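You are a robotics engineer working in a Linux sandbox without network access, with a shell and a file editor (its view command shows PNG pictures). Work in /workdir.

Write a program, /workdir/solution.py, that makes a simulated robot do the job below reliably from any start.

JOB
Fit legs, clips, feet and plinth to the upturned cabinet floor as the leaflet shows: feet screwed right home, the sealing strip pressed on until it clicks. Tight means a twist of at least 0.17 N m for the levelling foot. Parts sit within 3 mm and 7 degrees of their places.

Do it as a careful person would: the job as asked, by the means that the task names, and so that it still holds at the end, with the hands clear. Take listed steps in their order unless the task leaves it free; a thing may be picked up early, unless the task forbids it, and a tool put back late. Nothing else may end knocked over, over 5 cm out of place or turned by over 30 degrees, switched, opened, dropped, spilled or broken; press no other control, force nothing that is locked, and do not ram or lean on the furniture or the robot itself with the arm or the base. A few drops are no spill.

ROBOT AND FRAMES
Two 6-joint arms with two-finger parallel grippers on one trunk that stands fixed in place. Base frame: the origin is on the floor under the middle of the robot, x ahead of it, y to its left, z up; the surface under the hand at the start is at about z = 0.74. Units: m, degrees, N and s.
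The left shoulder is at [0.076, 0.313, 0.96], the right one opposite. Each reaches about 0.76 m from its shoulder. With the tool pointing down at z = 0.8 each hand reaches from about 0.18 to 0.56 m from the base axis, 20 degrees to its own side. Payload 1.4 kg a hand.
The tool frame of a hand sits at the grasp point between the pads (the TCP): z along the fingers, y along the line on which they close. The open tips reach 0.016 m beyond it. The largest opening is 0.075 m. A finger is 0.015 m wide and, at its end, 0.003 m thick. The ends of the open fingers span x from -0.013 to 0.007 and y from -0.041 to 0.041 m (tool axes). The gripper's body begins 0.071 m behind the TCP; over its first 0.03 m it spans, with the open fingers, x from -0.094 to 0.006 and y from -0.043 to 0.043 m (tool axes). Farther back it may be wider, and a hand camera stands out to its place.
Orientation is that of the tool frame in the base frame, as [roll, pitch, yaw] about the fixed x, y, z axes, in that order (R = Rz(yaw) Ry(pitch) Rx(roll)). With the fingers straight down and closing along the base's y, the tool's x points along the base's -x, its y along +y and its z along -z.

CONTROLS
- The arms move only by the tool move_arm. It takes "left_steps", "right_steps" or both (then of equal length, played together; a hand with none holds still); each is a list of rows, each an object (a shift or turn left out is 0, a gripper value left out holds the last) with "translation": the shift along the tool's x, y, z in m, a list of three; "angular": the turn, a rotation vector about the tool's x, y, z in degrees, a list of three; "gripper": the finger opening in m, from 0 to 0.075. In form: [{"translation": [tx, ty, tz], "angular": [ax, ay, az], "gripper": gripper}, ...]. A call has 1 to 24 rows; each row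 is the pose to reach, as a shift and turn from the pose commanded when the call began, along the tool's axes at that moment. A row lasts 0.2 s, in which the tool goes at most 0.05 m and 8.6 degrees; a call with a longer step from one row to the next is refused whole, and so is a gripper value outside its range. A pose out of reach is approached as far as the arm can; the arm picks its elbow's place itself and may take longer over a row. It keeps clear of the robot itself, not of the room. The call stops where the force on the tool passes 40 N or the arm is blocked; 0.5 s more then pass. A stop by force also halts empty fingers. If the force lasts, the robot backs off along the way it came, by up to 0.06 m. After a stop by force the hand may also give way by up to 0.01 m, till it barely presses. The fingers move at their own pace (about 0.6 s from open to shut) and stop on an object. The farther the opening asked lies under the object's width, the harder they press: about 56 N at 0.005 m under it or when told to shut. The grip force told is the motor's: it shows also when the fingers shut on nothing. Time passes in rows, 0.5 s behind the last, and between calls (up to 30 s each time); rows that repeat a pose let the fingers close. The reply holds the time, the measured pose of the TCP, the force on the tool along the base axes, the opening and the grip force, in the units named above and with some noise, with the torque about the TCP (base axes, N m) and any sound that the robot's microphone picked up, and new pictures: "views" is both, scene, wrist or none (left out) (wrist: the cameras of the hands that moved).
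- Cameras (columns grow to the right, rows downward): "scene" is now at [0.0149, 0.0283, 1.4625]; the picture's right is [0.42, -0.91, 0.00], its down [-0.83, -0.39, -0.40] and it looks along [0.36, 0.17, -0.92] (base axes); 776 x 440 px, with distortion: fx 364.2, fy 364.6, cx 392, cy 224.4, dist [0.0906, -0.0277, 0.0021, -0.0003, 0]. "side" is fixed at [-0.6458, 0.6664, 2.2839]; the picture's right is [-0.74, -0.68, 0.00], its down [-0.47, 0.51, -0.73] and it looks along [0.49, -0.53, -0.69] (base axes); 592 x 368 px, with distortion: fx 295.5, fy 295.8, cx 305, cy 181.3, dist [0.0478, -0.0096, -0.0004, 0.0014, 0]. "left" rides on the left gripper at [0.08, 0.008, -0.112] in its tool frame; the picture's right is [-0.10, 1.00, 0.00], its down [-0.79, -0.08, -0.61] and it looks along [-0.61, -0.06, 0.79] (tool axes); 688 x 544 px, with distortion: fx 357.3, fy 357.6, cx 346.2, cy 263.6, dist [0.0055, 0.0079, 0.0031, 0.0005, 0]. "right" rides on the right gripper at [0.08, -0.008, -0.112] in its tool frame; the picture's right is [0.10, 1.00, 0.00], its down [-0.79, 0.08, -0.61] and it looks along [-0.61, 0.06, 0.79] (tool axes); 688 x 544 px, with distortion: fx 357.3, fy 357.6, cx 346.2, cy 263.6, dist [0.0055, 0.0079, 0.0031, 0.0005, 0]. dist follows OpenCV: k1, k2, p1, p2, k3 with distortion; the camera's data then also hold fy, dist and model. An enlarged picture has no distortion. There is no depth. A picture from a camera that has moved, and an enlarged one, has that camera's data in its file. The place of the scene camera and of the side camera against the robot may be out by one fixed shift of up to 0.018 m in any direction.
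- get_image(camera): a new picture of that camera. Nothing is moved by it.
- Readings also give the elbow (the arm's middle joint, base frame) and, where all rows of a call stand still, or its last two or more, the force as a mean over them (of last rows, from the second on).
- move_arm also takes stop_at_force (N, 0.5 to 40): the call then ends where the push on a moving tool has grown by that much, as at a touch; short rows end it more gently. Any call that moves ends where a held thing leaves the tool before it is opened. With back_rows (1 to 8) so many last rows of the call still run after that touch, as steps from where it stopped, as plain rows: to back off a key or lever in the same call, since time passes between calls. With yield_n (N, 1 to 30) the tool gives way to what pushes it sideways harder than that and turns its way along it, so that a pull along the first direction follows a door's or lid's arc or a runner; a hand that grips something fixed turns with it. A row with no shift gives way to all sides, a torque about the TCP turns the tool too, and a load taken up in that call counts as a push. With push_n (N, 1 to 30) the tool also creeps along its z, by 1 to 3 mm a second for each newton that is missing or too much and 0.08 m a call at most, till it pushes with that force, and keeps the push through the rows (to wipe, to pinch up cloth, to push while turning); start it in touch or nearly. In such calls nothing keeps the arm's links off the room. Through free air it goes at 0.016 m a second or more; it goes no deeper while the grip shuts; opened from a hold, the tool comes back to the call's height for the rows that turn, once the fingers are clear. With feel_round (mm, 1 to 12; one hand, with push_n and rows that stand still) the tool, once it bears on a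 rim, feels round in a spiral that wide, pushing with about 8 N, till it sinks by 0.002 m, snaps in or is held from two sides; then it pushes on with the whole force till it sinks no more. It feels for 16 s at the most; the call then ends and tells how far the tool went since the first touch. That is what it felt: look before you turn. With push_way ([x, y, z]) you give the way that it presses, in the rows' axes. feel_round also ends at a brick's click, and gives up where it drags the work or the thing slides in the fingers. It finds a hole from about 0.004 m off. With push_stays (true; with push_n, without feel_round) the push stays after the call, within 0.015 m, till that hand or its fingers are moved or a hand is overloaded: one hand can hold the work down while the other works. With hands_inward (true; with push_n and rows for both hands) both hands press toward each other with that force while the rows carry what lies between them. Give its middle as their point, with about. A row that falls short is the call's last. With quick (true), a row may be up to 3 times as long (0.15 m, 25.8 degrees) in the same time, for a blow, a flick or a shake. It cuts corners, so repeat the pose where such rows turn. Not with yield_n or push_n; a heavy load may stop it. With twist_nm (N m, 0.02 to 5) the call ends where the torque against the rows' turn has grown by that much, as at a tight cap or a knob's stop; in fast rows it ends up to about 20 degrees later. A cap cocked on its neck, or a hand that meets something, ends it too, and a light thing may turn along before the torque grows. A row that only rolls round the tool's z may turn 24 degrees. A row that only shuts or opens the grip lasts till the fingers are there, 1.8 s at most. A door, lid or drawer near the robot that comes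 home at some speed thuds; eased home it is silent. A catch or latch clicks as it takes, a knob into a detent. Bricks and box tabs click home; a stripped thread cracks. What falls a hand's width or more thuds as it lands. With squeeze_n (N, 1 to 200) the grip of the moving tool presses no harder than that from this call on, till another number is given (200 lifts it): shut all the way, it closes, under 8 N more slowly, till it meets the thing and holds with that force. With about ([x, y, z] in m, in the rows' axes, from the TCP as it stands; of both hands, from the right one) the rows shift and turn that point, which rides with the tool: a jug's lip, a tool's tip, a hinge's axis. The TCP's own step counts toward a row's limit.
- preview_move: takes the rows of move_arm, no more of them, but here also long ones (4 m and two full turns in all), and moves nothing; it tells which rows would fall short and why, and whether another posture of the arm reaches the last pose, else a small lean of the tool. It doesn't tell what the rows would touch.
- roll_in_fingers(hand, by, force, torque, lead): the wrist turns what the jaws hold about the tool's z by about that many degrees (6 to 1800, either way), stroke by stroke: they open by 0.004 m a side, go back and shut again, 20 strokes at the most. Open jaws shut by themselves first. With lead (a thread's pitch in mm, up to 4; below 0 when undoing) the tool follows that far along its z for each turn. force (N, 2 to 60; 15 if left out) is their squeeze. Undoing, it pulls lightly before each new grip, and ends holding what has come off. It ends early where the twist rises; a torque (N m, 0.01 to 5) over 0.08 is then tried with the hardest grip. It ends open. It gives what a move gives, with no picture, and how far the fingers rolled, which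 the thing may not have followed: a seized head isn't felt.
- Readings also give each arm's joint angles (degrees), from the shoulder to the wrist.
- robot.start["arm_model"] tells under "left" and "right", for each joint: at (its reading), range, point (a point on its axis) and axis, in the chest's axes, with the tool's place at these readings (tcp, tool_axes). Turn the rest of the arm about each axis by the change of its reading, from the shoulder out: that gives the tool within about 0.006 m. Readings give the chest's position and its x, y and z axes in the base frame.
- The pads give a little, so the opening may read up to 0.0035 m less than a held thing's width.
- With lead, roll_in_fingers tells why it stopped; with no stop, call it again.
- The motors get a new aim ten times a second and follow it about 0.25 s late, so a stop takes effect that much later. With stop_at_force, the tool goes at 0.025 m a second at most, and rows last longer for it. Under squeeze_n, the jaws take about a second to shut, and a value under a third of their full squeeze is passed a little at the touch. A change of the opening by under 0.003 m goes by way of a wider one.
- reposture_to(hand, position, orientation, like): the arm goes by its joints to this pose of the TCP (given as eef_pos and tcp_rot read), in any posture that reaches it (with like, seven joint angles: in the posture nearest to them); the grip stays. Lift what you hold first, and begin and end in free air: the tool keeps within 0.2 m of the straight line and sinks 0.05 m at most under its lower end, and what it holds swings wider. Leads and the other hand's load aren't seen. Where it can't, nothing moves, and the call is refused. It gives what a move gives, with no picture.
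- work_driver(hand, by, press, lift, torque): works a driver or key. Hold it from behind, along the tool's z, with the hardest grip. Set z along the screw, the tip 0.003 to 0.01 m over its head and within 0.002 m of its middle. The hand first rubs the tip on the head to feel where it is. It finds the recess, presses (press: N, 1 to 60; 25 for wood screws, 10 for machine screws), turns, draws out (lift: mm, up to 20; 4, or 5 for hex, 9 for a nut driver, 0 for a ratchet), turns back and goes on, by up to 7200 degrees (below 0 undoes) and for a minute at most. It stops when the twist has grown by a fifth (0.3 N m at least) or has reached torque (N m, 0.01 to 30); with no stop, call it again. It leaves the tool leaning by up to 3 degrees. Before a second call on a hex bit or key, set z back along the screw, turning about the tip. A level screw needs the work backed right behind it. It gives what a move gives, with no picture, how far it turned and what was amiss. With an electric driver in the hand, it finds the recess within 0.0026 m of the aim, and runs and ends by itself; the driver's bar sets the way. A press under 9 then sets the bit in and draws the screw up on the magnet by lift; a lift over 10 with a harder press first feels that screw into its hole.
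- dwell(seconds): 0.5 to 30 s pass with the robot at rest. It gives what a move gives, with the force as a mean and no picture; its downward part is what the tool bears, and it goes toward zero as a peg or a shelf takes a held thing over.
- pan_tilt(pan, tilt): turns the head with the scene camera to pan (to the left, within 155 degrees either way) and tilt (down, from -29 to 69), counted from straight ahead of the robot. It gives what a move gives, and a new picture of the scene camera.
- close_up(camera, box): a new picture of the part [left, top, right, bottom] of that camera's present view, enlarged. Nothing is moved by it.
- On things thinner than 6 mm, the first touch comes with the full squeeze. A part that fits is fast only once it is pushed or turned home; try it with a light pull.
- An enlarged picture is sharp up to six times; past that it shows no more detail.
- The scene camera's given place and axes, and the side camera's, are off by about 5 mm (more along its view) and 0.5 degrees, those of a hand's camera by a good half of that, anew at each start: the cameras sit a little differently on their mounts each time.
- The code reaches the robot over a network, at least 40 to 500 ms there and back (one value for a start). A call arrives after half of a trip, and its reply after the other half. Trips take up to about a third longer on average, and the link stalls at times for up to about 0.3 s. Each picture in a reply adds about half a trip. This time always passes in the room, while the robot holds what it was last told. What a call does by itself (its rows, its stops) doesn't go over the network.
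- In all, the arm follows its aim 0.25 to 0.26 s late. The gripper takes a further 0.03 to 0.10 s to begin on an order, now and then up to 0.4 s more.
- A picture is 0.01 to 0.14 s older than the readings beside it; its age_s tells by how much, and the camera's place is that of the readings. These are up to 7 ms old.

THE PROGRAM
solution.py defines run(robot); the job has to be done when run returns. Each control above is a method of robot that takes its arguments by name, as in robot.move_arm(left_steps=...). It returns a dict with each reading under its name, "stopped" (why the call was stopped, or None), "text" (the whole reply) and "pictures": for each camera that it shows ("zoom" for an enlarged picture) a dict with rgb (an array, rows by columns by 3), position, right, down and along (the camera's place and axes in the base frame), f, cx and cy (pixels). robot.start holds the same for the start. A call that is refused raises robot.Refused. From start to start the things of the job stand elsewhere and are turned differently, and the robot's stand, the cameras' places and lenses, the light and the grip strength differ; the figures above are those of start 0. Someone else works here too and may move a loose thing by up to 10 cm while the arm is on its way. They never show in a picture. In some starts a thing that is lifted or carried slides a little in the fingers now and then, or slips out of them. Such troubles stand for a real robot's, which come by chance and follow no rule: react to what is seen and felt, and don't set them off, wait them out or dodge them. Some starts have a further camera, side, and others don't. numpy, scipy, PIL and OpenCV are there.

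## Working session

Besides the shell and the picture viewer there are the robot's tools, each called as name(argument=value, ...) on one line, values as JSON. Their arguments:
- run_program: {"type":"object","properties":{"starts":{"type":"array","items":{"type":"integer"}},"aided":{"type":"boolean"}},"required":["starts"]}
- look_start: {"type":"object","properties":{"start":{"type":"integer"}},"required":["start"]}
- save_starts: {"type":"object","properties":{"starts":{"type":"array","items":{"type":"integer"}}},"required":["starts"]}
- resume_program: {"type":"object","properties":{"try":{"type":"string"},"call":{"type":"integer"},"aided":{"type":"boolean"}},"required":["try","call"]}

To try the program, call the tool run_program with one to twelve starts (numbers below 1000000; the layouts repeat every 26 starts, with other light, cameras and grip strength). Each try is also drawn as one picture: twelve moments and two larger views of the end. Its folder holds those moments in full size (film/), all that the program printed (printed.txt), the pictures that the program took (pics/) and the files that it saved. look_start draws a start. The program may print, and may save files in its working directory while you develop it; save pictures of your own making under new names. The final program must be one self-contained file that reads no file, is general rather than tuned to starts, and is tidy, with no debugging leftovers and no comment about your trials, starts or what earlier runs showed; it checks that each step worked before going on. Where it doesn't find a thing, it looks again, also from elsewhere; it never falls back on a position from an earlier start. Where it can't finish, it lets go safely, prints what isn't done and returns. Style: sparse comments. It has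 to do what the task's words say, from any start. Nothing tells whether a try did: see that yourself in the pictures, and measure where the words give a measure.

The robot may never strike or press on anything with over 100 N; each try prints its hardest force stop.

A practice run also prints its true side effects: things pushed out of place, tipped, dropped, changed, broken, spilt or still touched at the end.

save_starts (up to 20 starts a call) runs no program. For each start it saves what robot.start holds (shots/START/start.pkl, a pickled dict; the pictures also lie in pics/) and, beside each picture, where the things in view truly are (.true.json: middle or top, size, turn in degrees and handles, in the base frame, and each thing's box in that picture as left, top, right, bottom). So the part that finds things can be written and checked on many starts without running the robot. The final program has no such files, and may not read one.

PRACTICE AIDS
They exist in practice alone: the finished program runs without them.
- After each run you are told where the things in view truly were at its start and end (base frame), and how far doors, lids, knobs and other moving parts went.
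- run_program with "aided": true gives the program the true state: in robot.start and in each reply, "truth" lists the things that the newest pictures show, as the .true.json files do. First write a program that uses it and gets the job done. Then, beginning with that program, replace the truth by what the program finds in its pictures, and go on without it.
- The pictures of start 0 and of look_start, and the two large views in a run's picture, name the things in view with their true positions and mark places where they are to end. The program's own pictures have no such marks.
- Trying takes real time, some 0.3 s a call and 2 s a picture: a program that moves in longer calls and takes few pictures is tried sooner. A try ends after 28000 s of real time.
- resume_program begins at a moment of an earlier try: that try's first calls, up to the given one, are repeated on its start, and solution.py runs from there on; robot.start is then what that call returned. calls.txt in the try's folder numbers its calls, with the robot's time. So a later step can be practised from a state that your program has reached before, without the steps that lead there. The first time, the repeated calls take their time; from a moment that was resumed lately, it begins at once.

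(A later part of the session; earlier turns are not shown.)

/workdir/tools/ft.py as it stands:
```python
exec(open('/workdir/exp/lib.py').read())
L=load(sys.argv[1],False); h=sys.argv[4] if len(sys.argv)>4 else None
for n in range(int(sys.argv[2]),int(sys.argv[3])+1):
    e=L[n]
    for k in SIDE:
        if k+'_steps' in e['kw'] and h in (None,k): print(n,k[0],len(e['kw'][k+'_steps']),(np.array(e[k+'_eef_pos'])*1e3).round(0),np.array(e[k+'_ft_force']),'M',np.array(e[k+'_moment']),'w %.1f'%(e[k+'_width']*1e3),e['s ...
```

run_program(starts=[0,2,5,6,7,11,14,15,18,22,24,25], aided=true)

```text
start 0: the program ran to its end; ended at 1483 s after 722 calls; force stops 0; side effects: none; picture: runs/024_start0/film.png
truly, at the start (base frame, m): cabinet floor middle [0.352, 0.265, 0.759], turned -88.0 degrees; cabinet leg middle [0.529, 0.561, 0.787], turned 120.0 degrees; plinth clip middle [0.212, 0.585, 0.762], turned -68.0 degrees; cabinet leg middle [0.469, 0.013, 0.799], turned -153.0 degrees; plinth clip middle [0.197, 0.08, 0.758], turned 91.0 degrees; cabinet leg middle [0.407, 0.442, 0.76], turned 108.0 degrees; cabinet leg middle [0.285, 0.043, 0.8], turned 146.0 degrees; plinth middle [0.32, 0.663, 0.802], turned -179.0 degrees; levelling foot middle [0.324, 0.725, 0.755], turned 2.0 degrees; levelling foot middle [0.355, -0.203, 0.755], turned 159.0 degrees; levelling foot middle [0.361, 0.6, 0.767], turned -4.0 degrees; levelling foot middle [0.203, 0.0, 0.767], turned 112.0 degrees; sealing strip middle [0.308, -0.14, 0.759], turned 1.0 degrees; parts board middle [0.307, -0.055, 0.755], turned -89.0 degrees; parts board middle [0.321, 0.581, 0.756], turned -89.0 degrees
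truly, at the end (base frame, m): cabinet floor middle [0.351, 0.265, 0.759], turned -88.0 degrees; cabinet leg middle [0.435, 0.163, 0.808], turned 90.0 degrees; plinth clip middle [0.262, 0.367, 0.792], turned -89.0 degrees; cabinet leg middle [0.268, 0.368, 0.808], turned -180.0 degrees; plinth clip middle [0.268, 0.158, 0.792], turned -88.0 degrees; cabinet leg middle [0.274, 0.158, 0.808], turned 2.0 degrees; cabinet leg middle [0.428, 0.373, 0.808], turned -89.0 degrees; plinth middle [0.234, 0.26, 0.808], turned -88.0 degrees; levelling foot middle [0.428, 0.373, 0.856], turned -87.0 degrees; levelling foot middle [0.435, 0.163, 0.856], turned -158.0 degrees; levelling foot middle [0.268, 0.368, 0.856], turned 166.0 degrees; levelling foot middle [0.274, 0.158, 0.856], turned -16.0 degrees; sealing strip middle [0.226, 0.318, 0.856], turned -88.0 degrees; parts board middle [0.321, 0.581, 0.756], turned -89.0 degrees; parts board middle [0.307, -0.055, 0.755], turned -89.0 degrees
[163 414] TROUBLE the fingers did not shut on the clip as they should 
[210 555] TROUBLE the fingers did not get round the foot 
[419 943] TROUBLE the foot is not seen in the hand 
[422 951] TROUBLE the left arm stopped: out of reach 
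[722 1483] TROUBLE the cabinet floor is not where it was 
All parts are fitted.
[722 1483] END cpu 224 mem 332

start 2: the program ran to its end; ended at 1404 s after 707 calls; force stops 0; side effects: none; picture: runs/024_start2/film.png
truly, at the start (base frame, m): cabinet floor middle [0.395, 0.26, 0.759], turned -90.0 degrees; cabinet leg middle [0.431, 0.436, 0.76], turned -89.0 degrees; plinth clip middle [0.223, 0.555, 0.762], turned -100.0 degrees; cabinet leg middle [0.442, -0.023, 0.768], turned -95.0 degrees; plinth clip middle [0.211, 0.084, 0.759], turned -26.0 degrees; cabinet leg middle [0.334, 0.608, 0.799], turned -151.0 degrees; cabinet leg middle [0.332, 0.068, 0.799], turned -153.0 degrees; plinth middle [0.415, 0.786, 0.754], turned 163.0 degrees; levelling foot middle [0.456, 0.596, 0.767], turned 142.0 degrees; levelling foot middle [0.284, -0.078, 0.767], turned 103.0 degrees; levelling foot middle [0.262, 0.621, 0.767], turned 85.0 degrees; levelling foot middle [0.461, -0.194, 0.761], turned -81.0 degrees; sealing strip middle [0.375, -0.135, 0.759], turned 0.0 degrees; parts board middle [0.375, -0.05, 0.755], turned -90.0 degrees; parts board middle [0.377, 0.583, 0.756], turned -96.0 degrees
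truly, at the end (base frame, m): cabinet floor middle [0.395, 0.26, 0.759], turned -90.0 degrees; cabinet leg middle [0.475, 0.155, 0.808], turned -2.0 degrees; plinth clip middle [0.309, 0.155, 0.792], turned -90.0 degrees; cabinet leg middle [0.315, 0.155, 0.808], turned 90.0 degrees; plinth clip middle [0.309, 0.366, 0.792], turned -90.0 degrees; cabinet leg middle [0.475, 0.365, 0.808], turned 179.0 degrees; cabinet leg middle [0.315, 0.366, 0.808], turned -90.0 degrees; plinth middle [0.277, 0.26, 0.808], turned -90.0 degrees; levelling foot middle [0.475, 0.365, 0.856], turned 90.0 degrees; levelling foot middle [0.315, 0.155, 0.856], turned 128.0 degrees; levelling foot middle [0.315, 0.366, 0.856], turned 24.0 degrees; levelling foot middle [0.475, 0.155, 0.856], turned 23.0 degrees; sealing strip middle [0.271, 0.26, 0.856], turned -90.0 degrees; parts board middle [0.377, 0.583, 0.756], turned -96.0 degrees; parts board middle [0.375, -0.05, 0.755], turned -90.0 degrees
[94 235] TROUBLE the leg is not seen in the hand 
All parts are fitted.
[707 1403] END cpu 143 mem 359

start 5: the program ran to its end; ended at 1854 s after 826 calls; force stops 0; side effects: none; picture: runs/024_start5/film.png
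truly, at the start (base frame, m): cabinet floor middle [0.444, 0.198, 0.759], turned -91.0 degrees; cabinet leg middle [0.622, 0.498, 0.787], turned -55.0 degrees; plinth clip middle [0.357, 0.481, 0.762], turned -65.0 degrees; cabinet leg middle [0.54, -0.015, 0.801], turned -90.0 degrees; plinth clip middle [0.354, -0.033, 0.762], turned -34.0 degrees; cabinet leg middle [0.465, 0.371, 0.756], turned -84.0 degrees; cabinet leg middle [0.445, -0.015, 0.801], turned -90.0 degrees; plinth middle [0.405, 0.744, 0.754], turned -10.0 degrees; levelling foot middle [0.54, 0.476, 0.767], turned 68.0 degrees; levelling foot middle [0.577, -0.113, 0.767], turned 115.0 degrees; levelling foot middle [0.238, 0.526, 0.762], turned -137.0 degrees; levelling foot middle [0.477, -0.111, 0.767], turned 103.0 degrees; sealing strip middle [0.432, -0.222, 0.759], turned 174.0 degrees; parts board middle [0.425, 0.52, 0.756], turned -90.0 degrees; parts board middle [0.425, -0.1, 0.755], turned -90.0 degrees
truly, at the end (base frame, m): cabinet floor middle [0.444, 0.198, 0.759], turned -91.0 degrees; cabinet leg middle [0.365, 0.304, 0.808], turned 89.0 degrees; plinth clip middle [0.359, 0.304, 0.792], turned -91.0 degrees; cabinet leg middle [0.362, 0.094, 0.808], turned -92.0 degrees; plinth clip middle [0.357, 0.094, 0.792], turned -90.0 degrees; cabinet leg middle [0.523, 0.092, 0.808], turned -2.0 degrees; cabinet leg middle [0.526, 0.302, 0.808], turned -92.0 degrees; plinth middle [0.327, 0.199, 0.808], turned -91.0 degrees; levelling foot middle [0.365, 0.304, 0.856], turned -15.0 degrees; levelling foot middle [0.523, 0.092, 0.856], turned 134.0 degrees; levelling foot middle [0.526, 0.302, 0.856], turned 87.0 degrees; levelling foot middle [0.362, 0.094, 0.856], turned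 126.0 degrees; sealing strip middle [0.321, 0.199, 0.856], turned -91.0 degrees; parts board middle [0.425, -0.1, 0.755], turned -90.0 degrees; parts board middle [0.432, 0.531, 0.756], turned -90.0 degrees
[725 1535] TROUBLE no plinth is to be seen 
[751 1626] TROUBLE no plinth is to be seen 
[780 1718] TROUBLE no plinth is to be seen 
[798 1773] TROUBLE the cabinet floor is not where it was 
[826 1854] TROUBLE no plinth is to be seen 
Not done: plinth
[826 1854] END cpu 198 mem 407

start 6: the program ran to its end; ended at 1502 s after 765 calls; force stops 0; side effects: none; picture: runs/024_start6/film.png
truly, at the start (base frame, m): cabinet floor middle [0.446, 0.241, 0.759], turned -89.0 degrees; cabinet leg middle [0.602, 0.477, 0.787], turned 179.0 degrees; plinth clip middle [0.304, 0.522, 0.762], turned -48.0 degrees; cabinet leg middle [0.503, -0.033, 0.8], turned -107.0 degrees; plinth clip middle [0.289, -0.085, 0.762], turned -174.0 degrees; cabinet leg middle [0.396, 0.447, 0.799], turned 44.0 degrees; cabinet leg middle [0.442, -0.005, 0.801], turned -87.0 degrees; plinth middle [0.47, 0.746, 0.754], turned 173.0 degrees; levelling foot middle [0.518, 0.582, 0.767], turned 120.0 degrees; levelling foot middle [0.405, -0.071, 0.767], turned -2.0 degrees; levelling foot middle [0.398, 0.536, 0.767], turned -128.0 degrees; levelling foot middle [0.377, 0.021, 0.767], turned 21.0 degrees; sealing strip middle [0.413, -0.209, 0.759], turned -175.0 degrees; parts board middle [0.427, -0.091, 0.755], turned -87.0 degrees; parts board middle [0.426, 0.542, 0.756], turned -91.0 degrees
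truly, at the end (base frame, m): cabinet floor middle [0.447, 0.241, 0.759], turned -89.0 degrees; cabinet leg middle [0.368, 0.135, 0.808], turned -90.0 degrees; plinth clip middle [0.358, 0.344, 0.792], turned -89.0 degrees; cabinet leg middle [0.528, 0.137, 0.808], turned -89.0 degrees; plinth clip middle [0.363, 0.135, 0.792], turned -90.0 degrees; cabinet leg middle [0.364, 0.345, 0.808], turned 1.0 degrees; cabinet leg middle [0.525, 0.347, 0.808], turned -91.0 degrees; plinth middle [0.33, 0.239, 0.808], turned -89.0 degrees; levelling foot middle [0.525, 0.347, 0.856], turned 95.0 degrees; levelling foot middle [0.528, 0.137, 0.856], turned 28.0 degrees; levelling foot middle [0.364, 0.345, 0.856], turned -164.0 degrees; levelling foot middle [0.368, 0.135, 0.856], turned 16.0 degrees; sealing strip middle [0.324, 0.239, 0.856], turned 91.0 degrees; parts board middle [0.427, -0.091, 0.755], turned -87.0 degrees; parts board middle [0.426, 0.542, 0.756], turned -91.0 degrees
[113 261] TROUBLE the leg is not in its place 
[679 1358] TROUBLE the cabinet floor is not where it was 
All parts are fitted.
[765 1501] END cpu 116 mem 361

start 7: the program ran to its end; ended at 1254 s after 477 calls; force stops 0; side effects: pl foot2 is still touched; picture: runs/024_start7/film.png
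truly, at the start (base frame, m): cabinet floor middle [0.346, 0.151, 0.759], turned -88.0 degrees; cabinet leg middle [0.433, 0.431, 0.768], turned 12.0 degrees; plinth clip middle [0.211, 0.364, 0.762], turned 131.0 degrees; cabinet leg middle [0.447, -0.127, 0.799], turned 162.0 degrees; plinth clip middle [0.28, -0.195, 0.762], turned -40.0 degrees; cabinet leg middle [0.283, 0.347, 0.799], turned 97.0 degrees; cabinet leg middle [0.308, -0.064, 0.799], turned 1.0 degrees; plinth middle [0.325, 0.552, 0.802], turned 180.0 degrees; levelling foot middle [0.563, 0.422, 0.755], turned 133.0 degrees; levelling foot middle [0.521, -0.121, 0.755], turned -76.0 degrees; levelling foot middle [0.316, 0.457, 0.767], turned -94.0 degrees; levelling foot middle [0.389, -0.311, 0.761], turned 75.0 degrees; sealing strip middle [0.343, -0.255, 0.759], turned 2.0 degrees; parts board middle [0.325, 0.47, 0.756], turned -90.0 degrees; parts board middle [0.34, -0.17, 0.755], turned -88.0 degrees
truly, at the end (base frame, m): cabinet floor middle [0.346, 0.151, 0.759], turned -88.0 degrees; cabinet leg middle [0.43, 0.05, 0.808], turned 3.0 degrees; plinth clip middle [0.258, 0.254, 0.792], turned -88.0 degrees; cabinet leg middle [0.271, 0.043, 0.808], turned -179.0 degrees; plinth clip middle [0.265, 0.043, 0.792], turned -90.0 degrees; cabinet leg middle [0.422, 0.259, 0.808], turned 0.0 degrees; cabinet leg middle [0.263, 0.253, 0.808], turned 92.0 degrees; plinth middle [0.325, 0.552, 0.802], turned 180.0 degrees; levelling foot middle [0.563, 0.422, 0.755], turned 133.0 degrees; levelling foot middle [0.361, -0.334, 0.999], turned 157.0 degrees; levelling foot middle [0.422, 0.259, 0.856], turned -166.0 degrees; levelling foot middle [0.271, 0.043, 0.856], turned -171.0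 degrees; sealing strip middle [0.343, -0.255, 0.759], turned 2.0 degrees; parts board middle [0.34, -0.17, 0.755], turned -88.0 degrees; parts board middle [0.325, 0.47, 0.756], turned -90.0 degrees
[452 1213] TROUBLE the foot is not seen in the hand 
[456 1224] TROUBLE the right arm stopped: out of reach 
[461 1231] TROUBLE the right arm stopped: out of reach 
[463 1234] TROUBLE the left arm stopped: out of reach 
[465 1237] TROUBLE the left arm stopped: out of reach 
Not done: foot, foot, plinth, sealing strip
[477 1253] END cpu 133 mem 416

start 11: the program ran to its end; ended at 1908 s after 919 calls; force stops 0; side effects: none; picture: runs/024_start11/film.png
truly, at the start (base frame, m): cabinet floor middle [0.545, 0.21, 0.759], turned -90.0 degrees; cabinet leg middle [0.636, 0.447, 0.801], turned -87.0 degrees; plinth clip middle [0.341, 0.436, 0.757], turned -2.0 degrees; cabinet leg middle [0.579, -0.074, 0.799], turned -100.0 degrees; plinth clip middle [0.388, -0.119, 0.762], turned 55.0 degrees; cabinet leg middle [0.457, 0.399, 0.799], turned 108.0 degrees; cabinet leg middle [0.457, -0.043, 0.799], turned -87.0 degrees; plinth middle [0.512, 0.608, 0.802], turned -177.0 degrees; levelling foot middle [0.321, 0.018, 0.761], turned -41.0 degrees; levelling foot middle [0.403, 0.533, 0.767], turned -160.0 degrees; levelling foot middle [0.584, -0.245, 0.755], turned -167.0 degrees; sealing strip middle [0.52, -0.186, 0.759], turned 7.0 degrees; parts board middle [0.51, -0.102, 0.755], turned -83.0 degrees; parts board middle [0.517, 0.526, 0.756], turned -87.0 degrees
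truly, at the end (base frame, m): cabinet floor middle [0.545, 0.21, 0.759], turned -90.0 degrees; cabinet leg middle [0.626, 0.315, 0.808], turned -92.0 degrees; cabinet leg middle [0.625, 0.105, 0.808], turned -91.0 degrees; plinth clip middle [0.459, 0.106, 0.792], turned 89.0 degrees; cabinet leg middle [0.465, 0.105, 0.808], turned -91.0 degrees; plinth middle [0.428, 0.211, 0.808], turned -90.0 degrees; levelling foot middle [0.625, 0.105, 0.856], turned -86.0 degrees; levelling foot middle [0.626, 0.315, 0.856], turned -179.0 degrees; levelling foot middle [0.465, 0.315, 0.856], turned -3.0 degrees; levelling foot middle [0.465, 0.105, 0.856], turned -54.0 degrees; sealing strip middle [0.422, 0.211, 0.856], turned -90.0 degrees; parts board middle [0.51, -0.102, 0.755], turned -83.0 degrees
[185 408] TROUBLE the left arm stopped: stopped in row 22 (left hand): the held thing left
[248 533] TROUBLE the fingers did not get round the foot 
[848 1782] TROUBLE the fingers did not get round the sealing strip 
All parts are fitted.
[919 1905] END cpu 171 mem 423

start 14: the program ran to its end; ended at 977 s after 436 calls; force stops 1, the hardest at 40 N; side effects: none; picture: runs/024_start14/film.png
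truly, at the start (base frame, m): cabinet floor middle [0.501, 0.117, 0.759], turned -92.0 degrees; cabinet leg middle [0.579, 0.406, 0.799], turned 62.0 degrees; plinth clip middle [0.313, 0.292, 0.76], turned -156.0 degrees; cabinet leg middle [0.635, -0.079, 0.799], turned 59.0 degrees; plinth clip middle [0.326, -0.201, 0.762], turned -25.0 degrees; cabinet leg middle [0.411, 0.39, 0.799], turned -160.0 degrees; cabinet leg middle [0.454, -0.155, 0.799], turned -40.0 degrees; plinth middle [0.467, 0.508, 0.802], turned -179.0 degrees; levelling foot middle [0.683, -0.155, 0.755], turned 159.0 degrees; levelling foot middle [0.489, 0.423, 0.767], turned -89.0 degrees; levelling foot middle [0.482, -0.365, 0.755], turned 39.0 degrees; sealing strip middle [0.475, -0.285, 0.759], turned 0.0 degrees; parts board middle [0.468, 0.426, 0.756], turned -89.0 degrees; parts board middle [0.475, -0.2, 0.755], turned -90.0 degrees
truly, at the end (base frame, m): cabinet floor middle [0.502, 0.117, 0.759], turned -92.0 degrees; cabinet leg middle [0.585, 0.22, 0.808], turned -92.0 degrees; plinth clip middle [0.419, 0.225, 0.792], turned -93.0 degrees; cabinet leg middle [0.579, 0.01, 0.808], turned 88.0 degrees; plinth clip middle [0.413, 0.015, 0.792], turned -94.0 degrees; cabinet leg middle [0.425, 0.224, 0.808], turned 178.0 degrees; cabinet leg middle [0.419, 0.014, 0.808], turned -4.0 degrees; plinth middle [0.467, 0.508, 0.802], turned -179.0 degrees; levelling foot middle [0.536, 0.572, 0.755], turned -161.0 degrees; levelling foot middle [0.683, -0.155, 0.755], turned 159.0 degrees; levelling foot middle [0.425, 0.224, 0.856], turned -167.0 degrees; levelling foot middle [0.419, 0.014, 0.856], turned 145.0 degrees; sealing strip middle [0.475, -0.285, 0.759], turned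 0.0 degrees; parts board middle [0.475, -0.2, 0.755], turned -90.0 degrees; parts board middle [0.468, 0.426, 0.756], turned -89.0 degrees
[382 905] TROUBLE the left arm stopped: stopped in row 7 (left hand): the arm was blocked;
[389 915] TROUBLE the left arm stopped: stopped in row 4 (left hand): the arm was blocked;
[396 925] TROUBLE the left arm stopped: stopped in row 3 (left hand): the force on the too
[401 931] TROUBLE the right arm stopped: out of reach 
[406 938] TROUBLE the right arm stopped: out of reach 
Not done: foot, foot, plinth, sealing strip
[436 977] END cpu 78 mem 275

start 15: the program ran to its end; ended at 341 s after 163 calls; force stops 0; side effects: none; picture: runs/024_start15/film.png
truly, at the start (base frame, m): cabinet floor middle [0.439, 0.095, 0.759], turned -174.0 degrees; cabinet leg middle [0.585, 0.31, 0.799], turned -136.0 degrees; plinth clip middle [0.313, 0.388, 0.762], turned -46.0 degrees; cabinet leg middle [0.668, -0.128, 0.756], turned 89.0 degrees; plinth clip middle [0.369, -0.205, 0.762], turned -87.0 degrees; cabinet leg middle [0.461, 0.249, 0.767], turned 76.0 degrees; cabinet leg middle [0.395, -0.14, 0.799], turned -108.0 degrees; plinth middle [0.412, 0.615, 0.754], turned 5.0 degrees; levelling foot middle [0.607, 0.47, 0.762], turned 100.0 degrees; levelling foot middle [0.619, -0.192, 0.762], turned 136.0 degrees; levelling foot middle [0.485, 0.316, 0.767], turned 0.0 degrees; levelling foot middle [0.509, -0.202, 0.767], turned -35.0 degrees; sealing strip middle [0.414, -0.389, 0.747], turned -5.0 degrees; parts board middle [0.422, -0.211, 0.755], turned -91.0 degrees; parts board middle [0.425, 0.42, 0.756], turned -90.0 degrees
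truly, at the end (base frame, m): cabinet floor middle [0.439, 0.095, 0.759], turned -174.0 degrees; cabinet leg middle [0.536, 0.185, 0.808], turned -175.0 degrees; plinth clip middle [0.313, 0.388, 0.762], turned -46.0 degrees; cabinet leg middle [0.552, 0.026, 0.808], turned 95.0 degrees; plinth clip middle [0.369, -0.205, 0.762], turned -87.0 degrees; cabinet leg middle [0.327, 0.165, 0.808], turned 96.0 degrees; cabinet leg middle [0.343, 0.005, 0.808], turned -84.0 degrees; plinth middle [0.412, 0.615, 0.754], turned 5.0 degrees; levelling foot middle [0.607, 0.47, 0.762], turned 100.0 degrees; levelling foot middle [0.619, -0.192, 0.762], turned 136.0 degrees; levelling foot middle [0.485, 0.317, 0.767], turned 1.0 degrees; levelling foot middle [0.509, -0.202, 0.767], turned -35.0 degrees; sealing strip middle [0.414, -0.389, 0.747], turned -5.0 degrees; parts board middle [0.422, -0.211, 0.755], turned -91.0 degrees
[138 317] TROUBLE the left arm stopped: out of reach 
[140 320] TROUBLE the left arm stopped: out of reach 
[147 327] TROUBLE the left arm stopped: out of reach 
[149 329] TROUBLE the left arm stopped: out of reach 
[151 331] TROUBLE the left arm stopped: out of reach 
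Not done: clip, clip, foot, foot, foot, foot, plinth, sealing strip
[163 341] END cpu 67 mem 318

start 18: the program ran to its end; ended at 734 s after 356 calls; force stops 0; side effects: none; picture: runs/024_start18/film.png
truly, at the start (base frame, m): cabinet floor middle [0.502, 0.232, 0.759], turned -92.0 degrees; cabinet leg middle [0.595, 0.49, 0.801], turned -84.0 degrees; plinth clip middle [0.307, 0.436, 0.758], turned 102.0 degrees; cabinet leg middle [0.517, -0.06, 0.768], turned -96.0 degrees; plinth clip middle [0.395, -0.035, 0.762], turned -58.0 degrees; cabinet leg middle [0.439, 0.469, 0.799], turned -100.0 degrees; cabinet leg middle [0.458, -0.126, 0.768], turned 62.0 degrees; plinth middle [0.383, 0.697, 0.801], turned -85.0 degrees; levelling foot middle [0.619, 0.564, 0.767], turned 145.0 degrees; levelling foot middle [0.498, -0.163, 0.767], turned -120.0 degrees; levelling foot middle [0.493, 0.563, 0.767], turned -84.0 degrees; levelling foot middle [0.667, -0.058, 0.755], turned 76.0 degrees; sealing strip middle [0.532, -0.272, 0.747], turned -172.0 degrees; parts board middle [0.473, 0.564, 0.756], turned -84.0 degrees; parts board middle [0.472, -0.107, 0.755], turned -87.0 degrees
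truly, at the end (base frame, m): cabinet floor middle [0.502, 0.232, 0.759], turned -92.0 degrees; cabinet leg middle [0.585, 0.334, 0.808], turned -92.0 degrees; plinth clip middle [0.42, 0.341, 0.792], turned -94.0 degrees; cabinet leg middle [0.578, 0.124, 0.808], turned -92.0 degrees; plinth clip middle [0.412, 0.13, 0.792], turned -91.0 degrees; cabinet leg middle [0.425, 0.34, 0.808], turned -93.0 degrees; cabinet leg middle [0.418, 0.13, 0.808], turned -2.0 degrees; plinth middle [0.383, 0.697, 0.801], turned -85.0 degrees; levelling foot middle [0.603, 0.246, 0.773], turned 102.0 degrees; levelling foot middle [0.498, -0.163, 0.767], turned -120.0 degrees; levelling foot middle [0.425, 0.34, 0.856], turned -131.0 degrees; levelling foot middle [0.667, -0.058, 0.755], turned 76.0 degrees; sealing strip middle [0.532, -0.272, 0.747], turned -172.0 degrees; parts board middle [0.472, -0.107, 0.755], turned -87.0 degrees; parts board middle [0.473, 0.564, 0.756], turned -84.0 degrees
[131 309] TROUBLE the leg is not seen in the hand 
[166 376] TROUBLE the cabinet floor is not where it was 
[319 670] TROUBLE the foot is not where it was 
[338 704] TROUBLE the foot is not seen in the hand 
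[347 716] TROUBLE the foot is not seen in the hand 
Not done: foot, foot, foot, plinth, sealing strip
[356 734] END cpu 90 mem 346

start 22: the program ran to its end; ended at 858 s after 466 calls; force stops 0; side effects: none; picture: runs/024_start22/film.png
truly, at the start (base frame, m): cabinet floor middle [0.475, 0.194, 0.759], turned 171.0 degrees; cabinet leg middle [0.617, 0.43, 0.799], turned 142.0 degrees; plinth clip middle [0.314, 0.403, 0.762], turned -1.0 degrees; cabinet leg middle [0.59, -0.065, 0.801], turned -90.0 degrees; plinth clip middle [0.38, -0.106, 0.762], turned 0.0 degrees; cabinet leg middle [0.455, 0.533, 0.799], turned -127.0 degrees; cabinet leg middle [0.495, -0.065, 0.801], turned -90.0 degrees; plinth middle [0.455, 0.588, 0.802], turned 179.0 degrees; levelling foot middle [0.522, 0.423, 0.767], turned 143.0 degrees; levelling foot middle [0.294, -0.015, 0.761], turned 49.0 degrees; levelling foot middle [0.495, 0.655, 0.755], turned -134.0 degrees; levelling foot middle [0.676, -0.104, 0.755], turned 119.0 degrees; sealing strip middle [0.4, -0.25, 0.759], turned -149.0 degrees; parts board middle [0.475, -0.15, 0.755], turned -90.0 degrees; parts board middle [0.454, 0.506, 0.756], turned -91.0 degrees
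truly, at the end (base frame, m): cabinet floor middle [0.475, 0.194, 0.759], turned 171.0 degrees; cabinet leg middle [0.591, 0.257, 0.808], turned 170.0 degrees; plinth clip middle [0.384, 0.294, 0.792], turned 169.0 degrees; cabinet leg middle [0.566, 0.099, 0.808], turned -99.0 degrees; plinth clip middle [0.592, 0.263, 0.792], turned 169.0 degrees; cabinet leg middle [0.383, 0.289, 0.808], turned 170.0 degrees; cabinet leg middle [0.359, 0.131, 0.808], turned 81.0 degrees; plinth middle [0.455, 0.588, 0.802], turned 179.0 degrees; levelling foot middle [0.383, 0.289, 0.856], turned 149.0 degrees; levelling foot middle [0.591, 0.257, 0.856], turned 145.0 degrees; levelling foot middle [0.495, 0.655, 0.755], turned -134.0 degrees; levelling foot middle [0.676, -0.104, 0.755], turned 119.0 degrees; sealing strip middle [0.4, -0.25, 0.759], turned -149.0 degrees; parts board middle [0.454, 0.506, 0.756], turned -91.0 degrees; parts board middle [0.475, -0.15, 0.755], turned -90.0 degrees
[169 348] TROUBLE the left arm stopped: stopped in row 8 (left hand): the held thing left 
[224 433] TROUBLE the foot is not seen in the hand 
[429 820] TROUBLE the left arm stopped: stopped in row 13 (left hand): the arm was blocked
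[434 826] TROUBLE the right arm stopped: out of reach 
[436 828] TROUBLE the left arm stopped: stopped in row 4 (left hand): the arm was blocked 
Not done: foot, foot, plinth, sealing strip
[466 858] END cpu 82 mem 302

start 24: the program ran to its end; ended at 596 s after 247 calls; force stops 0; side effects: none; picture: runs/024_start24/film.png
truly, at the start (base frame, m): cabinet floor middle [0.345, 0.26, 0.759], turned -90.0 degrees; cabinet leg middle [0.398, 0.417, 0.772], turned 87.0 degrees; plinth clip middle [0.202, 0.581, 0.762], turned -17.0 degrees; cabinet leg middle [0.392, 0.067, 0.799], turned -60.0 degrees; plinth clip middle [0.185, 0.016, 0.762], turned 15.0 degrees; cabinet leg middle [0.25, 0.47, 0.768], turned -64.0 degrees; cabinet leg middle [0.285, 0.003, 0.799], turned 145.0 degrees; plinth middle [0.325, 0.652, 0.802], turned 180.0 degrees; levelling foot middle [0.52, 0.59, 0.755], turned 129.0 degrees; levelling foot middle [0.477, 0.016, 0.767], turned -165.0 degrees; levelling foot middle [0.325, 0.744, 0.755], turned -150.0 degrees; levelling foot middle [0.295, -0.213, 0.755], turned -70.0 degrees; sealing strip middle [0.261, -0.124, 0.759], turned -176.0 degrees; parts board middle [0.315, -0.054, 0.755], turned -90.0 degrees; parts board middle [0.325, 0.57, 0.756], turned -90.0 degrees
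truly, at the end (base frame, m): cabinet floor middle [0.345, 0.26, 0.759], turned -90.0 degrees; cabinet leg middle [0.5, -0.475, 0.736], turned -96.0 degrees; plinth clip middle [0.202, 0.581, 0.762], turned -17.0 degrees; cabinet leg middle [0.425, 0.365, 0.808], turned -1.0 degrees; plinth clip middle [0.185, 0.016, 0.762], turned 15.0 degrees; cabinet leg middle [0.265, 0.155, 0.808], turned -91.0 degrees; cabinet leg middle [0.425, 0.155, 0.808], turned 0.0 degrees; plinth middle [0.325, 0.652, 0.802], turned 180.0 degrees; levelling foot middle [0.52, 0.59, 0.755], turned 129.0 degrees; levelling foot middle [0.477, 0.016, 0.767], turned -165.0 degrees; levelling foot middle [0.325, 0.744, 0.755], turned -150.0 degrees; levelling foot middle [0.295, -0.213, 0.755], turned -70.0 degrees; sealing strip middle [0.261, -0.124, 0.759], turned -176.0 degrees; parts board middle [0.325, 0.57, 0.756], turned -90.0 degrees; parts board middle [0.315, -0.054, 0.755], turned -90.0 degrees
[50 132] TROUBLE the left arm stopped: stopped in row 19 (left hand): the held thing left 
[84 207] TROUBLE the leg is not seen in the hand 
[87 215] TROUBLE the right arm stopped: stopped in row 23 (right hand): the held thing lef
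[215 508] TROUBLE no leg is to be seen 
[247 596] TROUBLE no leg is to be seen 
Not done: leg, clip, clip, foot, foot, foot, foot, plinth, sealing strip
[247 596] END cpu 109 mem 399

start 25: the program ran to its end; ended at 1451 s after 679 calls; force stops 0; side effects: none; picture: runs/024_start25/film.png
truly, at the start (base frame, m): cabinet floor middle [0.509, 0.255, 0.759], turned -92.0 degrees; cabinet leg middle [0.66, 0.41, 0.765], turned -163.0 degrees; plinth clip middle [0.337, 0.495, 0.762], turned 16.0 degrees; cabinet leg middle [0.578, 0.038, 0.801], turned -91.0 degrees; plinth clip middle [0.267, 0.044, 0.75], turned 90.0 degrees; cabinet leg middle [0.4, 0.426, 0.759], turned -77.0 degrees; cabinet leg middle [0.391, 0.013, 0.799], turned -104.0 degrees; plinth middle [0.492, 0.774, 0.754], turned 1.0 degrees; levelling foot middle [0.626, 0.546, 0.767], turned -85.0 degrees; levelling foot middle [0.625, -0.097, 0.767], turned -42.0 degrees; levelling foot middle [0.362, 0.608, 0.767], turned -3.0 degrees; levelling foot middle [0.523, -0.207, 0.755], turned -32.0 degrees; sealing strip middle [0.415, -0.112, 0.759], turned 176.0 degrees; parts board middle [0.462, -0.046, 0.755], turned -91.0 degrees; parts board middle [0.485, 0.574, 0.756], turned -89.0 degrees
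truly, at the end (base frame, m): cabinet floor middle [0.51, 0.254, 0.759], turned -92.0 degrees; cabinet leg middle [0.52, 0.072, 0.779], turned -42.0 degrees; plinth clip middle [0.428, 0.362, 0.792], turned -93.0 degrees; cabinet leg middle [0.426, 0.152, 0.808], turned -93.0 degrees; plinth clip middle [0.421, 0.152, 0.792], turned -93.0 degrees; cabinet leg middle [0.593, 0.357, 0.808], turned -3.0 degrees; cabinet leg middle [0.434, 0.362, 0.808], turned -92.0 degrees; plinth middle [0.492, 0.774, 0.754], turned 1.0 degrees; levelling foot middle [0.593, 0.357, 0.856], turned -115.0 degrees; levelling foot middle [0.484, 0.03, 0.794], turned 142.0 degrees; levelling foot middle [0.434, 0.362, 0.856], turned -52.0 degrees; levelling foot middle [0.426, 0.152, 0.856], turned -28.0 degrees; sealing strip middle [0.415, -0.112, 0.759], turned 176.0 degrees; parts board middle [0.462, -0.046, 0.755], turned -91.0 degrees
[73 193] TROUBLE the leg is not where it was 
[124 340] TROUBLE the leg is not where it was 
[133 362] TROUBLE the leg is not where it was 
[628 1372] TROUBLE the foot is not in its place 
[677 1443] TROUBLE the foot is not in its place 
Not done: foot, plinth, sealing strip
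[679 1450] END cpu 175 mem 464
```

```bash
cd /workdir; cat tools/lg.sh; W=190 tools/lg.sh 024_start15 125 170 | head -50; python3 tools/ft.py 024_start15 133 145
```

```text
#!/bin/bash
# lg.sh RUN from to [exclude-regex]
grep -v "${4:-travel\|look \|^\[[0-9 ]*\]     \|^Trouble}" /workdir/runs/$1/out.txt | awk -F'[][ ]' -v a=$2 -v b=$3 '$2>=a && $2<=b' | sed 's/ sd \[.*//; s/  */ /g; s/\[ /[/g' | cut -c1-${W:-170}
[131 304] entry [-0.23 0.35 -0.69] F [-1.8 3. 0.5]
[132 306] stage 8 [0. 0. 0.] [-0.01 -0.57 10.88] F [-0.3 -0.1 -0.9] M [0. 0.02 0.02] 
[133 307] stage -3 [0. 0. 0.] [-0.19 -0.75 -1.21] F [-2.1 0.2 0.7] M [0.03 0.06 0.01] 
[136 312] refit leg 0.79 0 score 26 [-0.41 0.48 -0.1 0.08 0.13 -0.44]
[136 312] FITTED leg truth: d [0. -0. 0.] tilt 0/0
[136 312] FETCH clip [0.36 -0.21 0.76] left cost 13.3 truth: d [-1. 1. -1.] tilt 0/2
[137 315] examine clip q 1.87 ev 0.96 moved [1.17 -0.55 -1.66] 1 deg truth: d [-2. 2. 1.] tilt 0/1
[137 315] plan left cost 14.4 grasp [-0. -4.5 19.36] w 40/52 tilt in part 40 world 40 take 6.2
[140 320] TROUBLE the left arm stopped: out of reach <- recover:2535 withdraw:1005 line:962 follow:956 send:926
[149 329] TROUBLE the left arm stopped: out of reach <- recover:2535 withdraw:1005 line:962 follow:956 send:926
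[151 331] TROUBLE the left arm stopped: out of reach <- recover:2535 withdraw:1005 line:962 follow:956 send:926
[163 341] END cpu 67 mem 318
133 l 5 [550.  22. 833.] [-2.1  0.2  0.7] M [0.03 0.06 0.01] w 26.7  
134 l 2 [550.  22. 833.] [-1.7  1.7 -0.3] M [-0.04  0.    0.04] w 26.7  
135 l 2 [550.  22. 833.] [-2.   1.4 -0.1] M [-0.03 -0.01 -0.01] w 41.7  
136 l 8 [552.  23. 893.] [-1.9  3.1  0. ] M [-0.01  0.02  0.  ] w 41.7  
137 l 12 [ 317. -219.  816.] [ 0.  -0.7  0.2] M [ 0.03 -0.01  0.01] w 74.7  
138 l 8 [ 326. -220.  832.] [-0.9  3.4  0. ] M [-0.03  0.06  0.  ] w 74.7  
139 l 2 [ 327. -220.  832.] [-0.4 -0.5  1. ] M [-0.01  0.01 -0.02] w 74.7  
140 l 4 [ 326. -221.  850.] [0.1 1.3 0.2] M [-0.03  0.01  0.02] w 74.7  
141 l 2 [ 326. -219.  849.] [ 1.  -0.9  0.8] M [-0.05 -0.03 -0.03] w 74.7  
142 l 4 [ 324. -217.  866.] [ 0.2  0.7 -0.2] M [-0.02  0.    0.04] w 74.7  
144 r 2 [ 280. -332. 1002.] [ 0.3 -0.8 -0.4] M [0.06 0.   0.01] w 75.0  
145 r 4 [ 280. -331. 1021.] [-1.4 -1.5 -0.3] M [-0.02 -0.04 -0.04] w 75.0  
```

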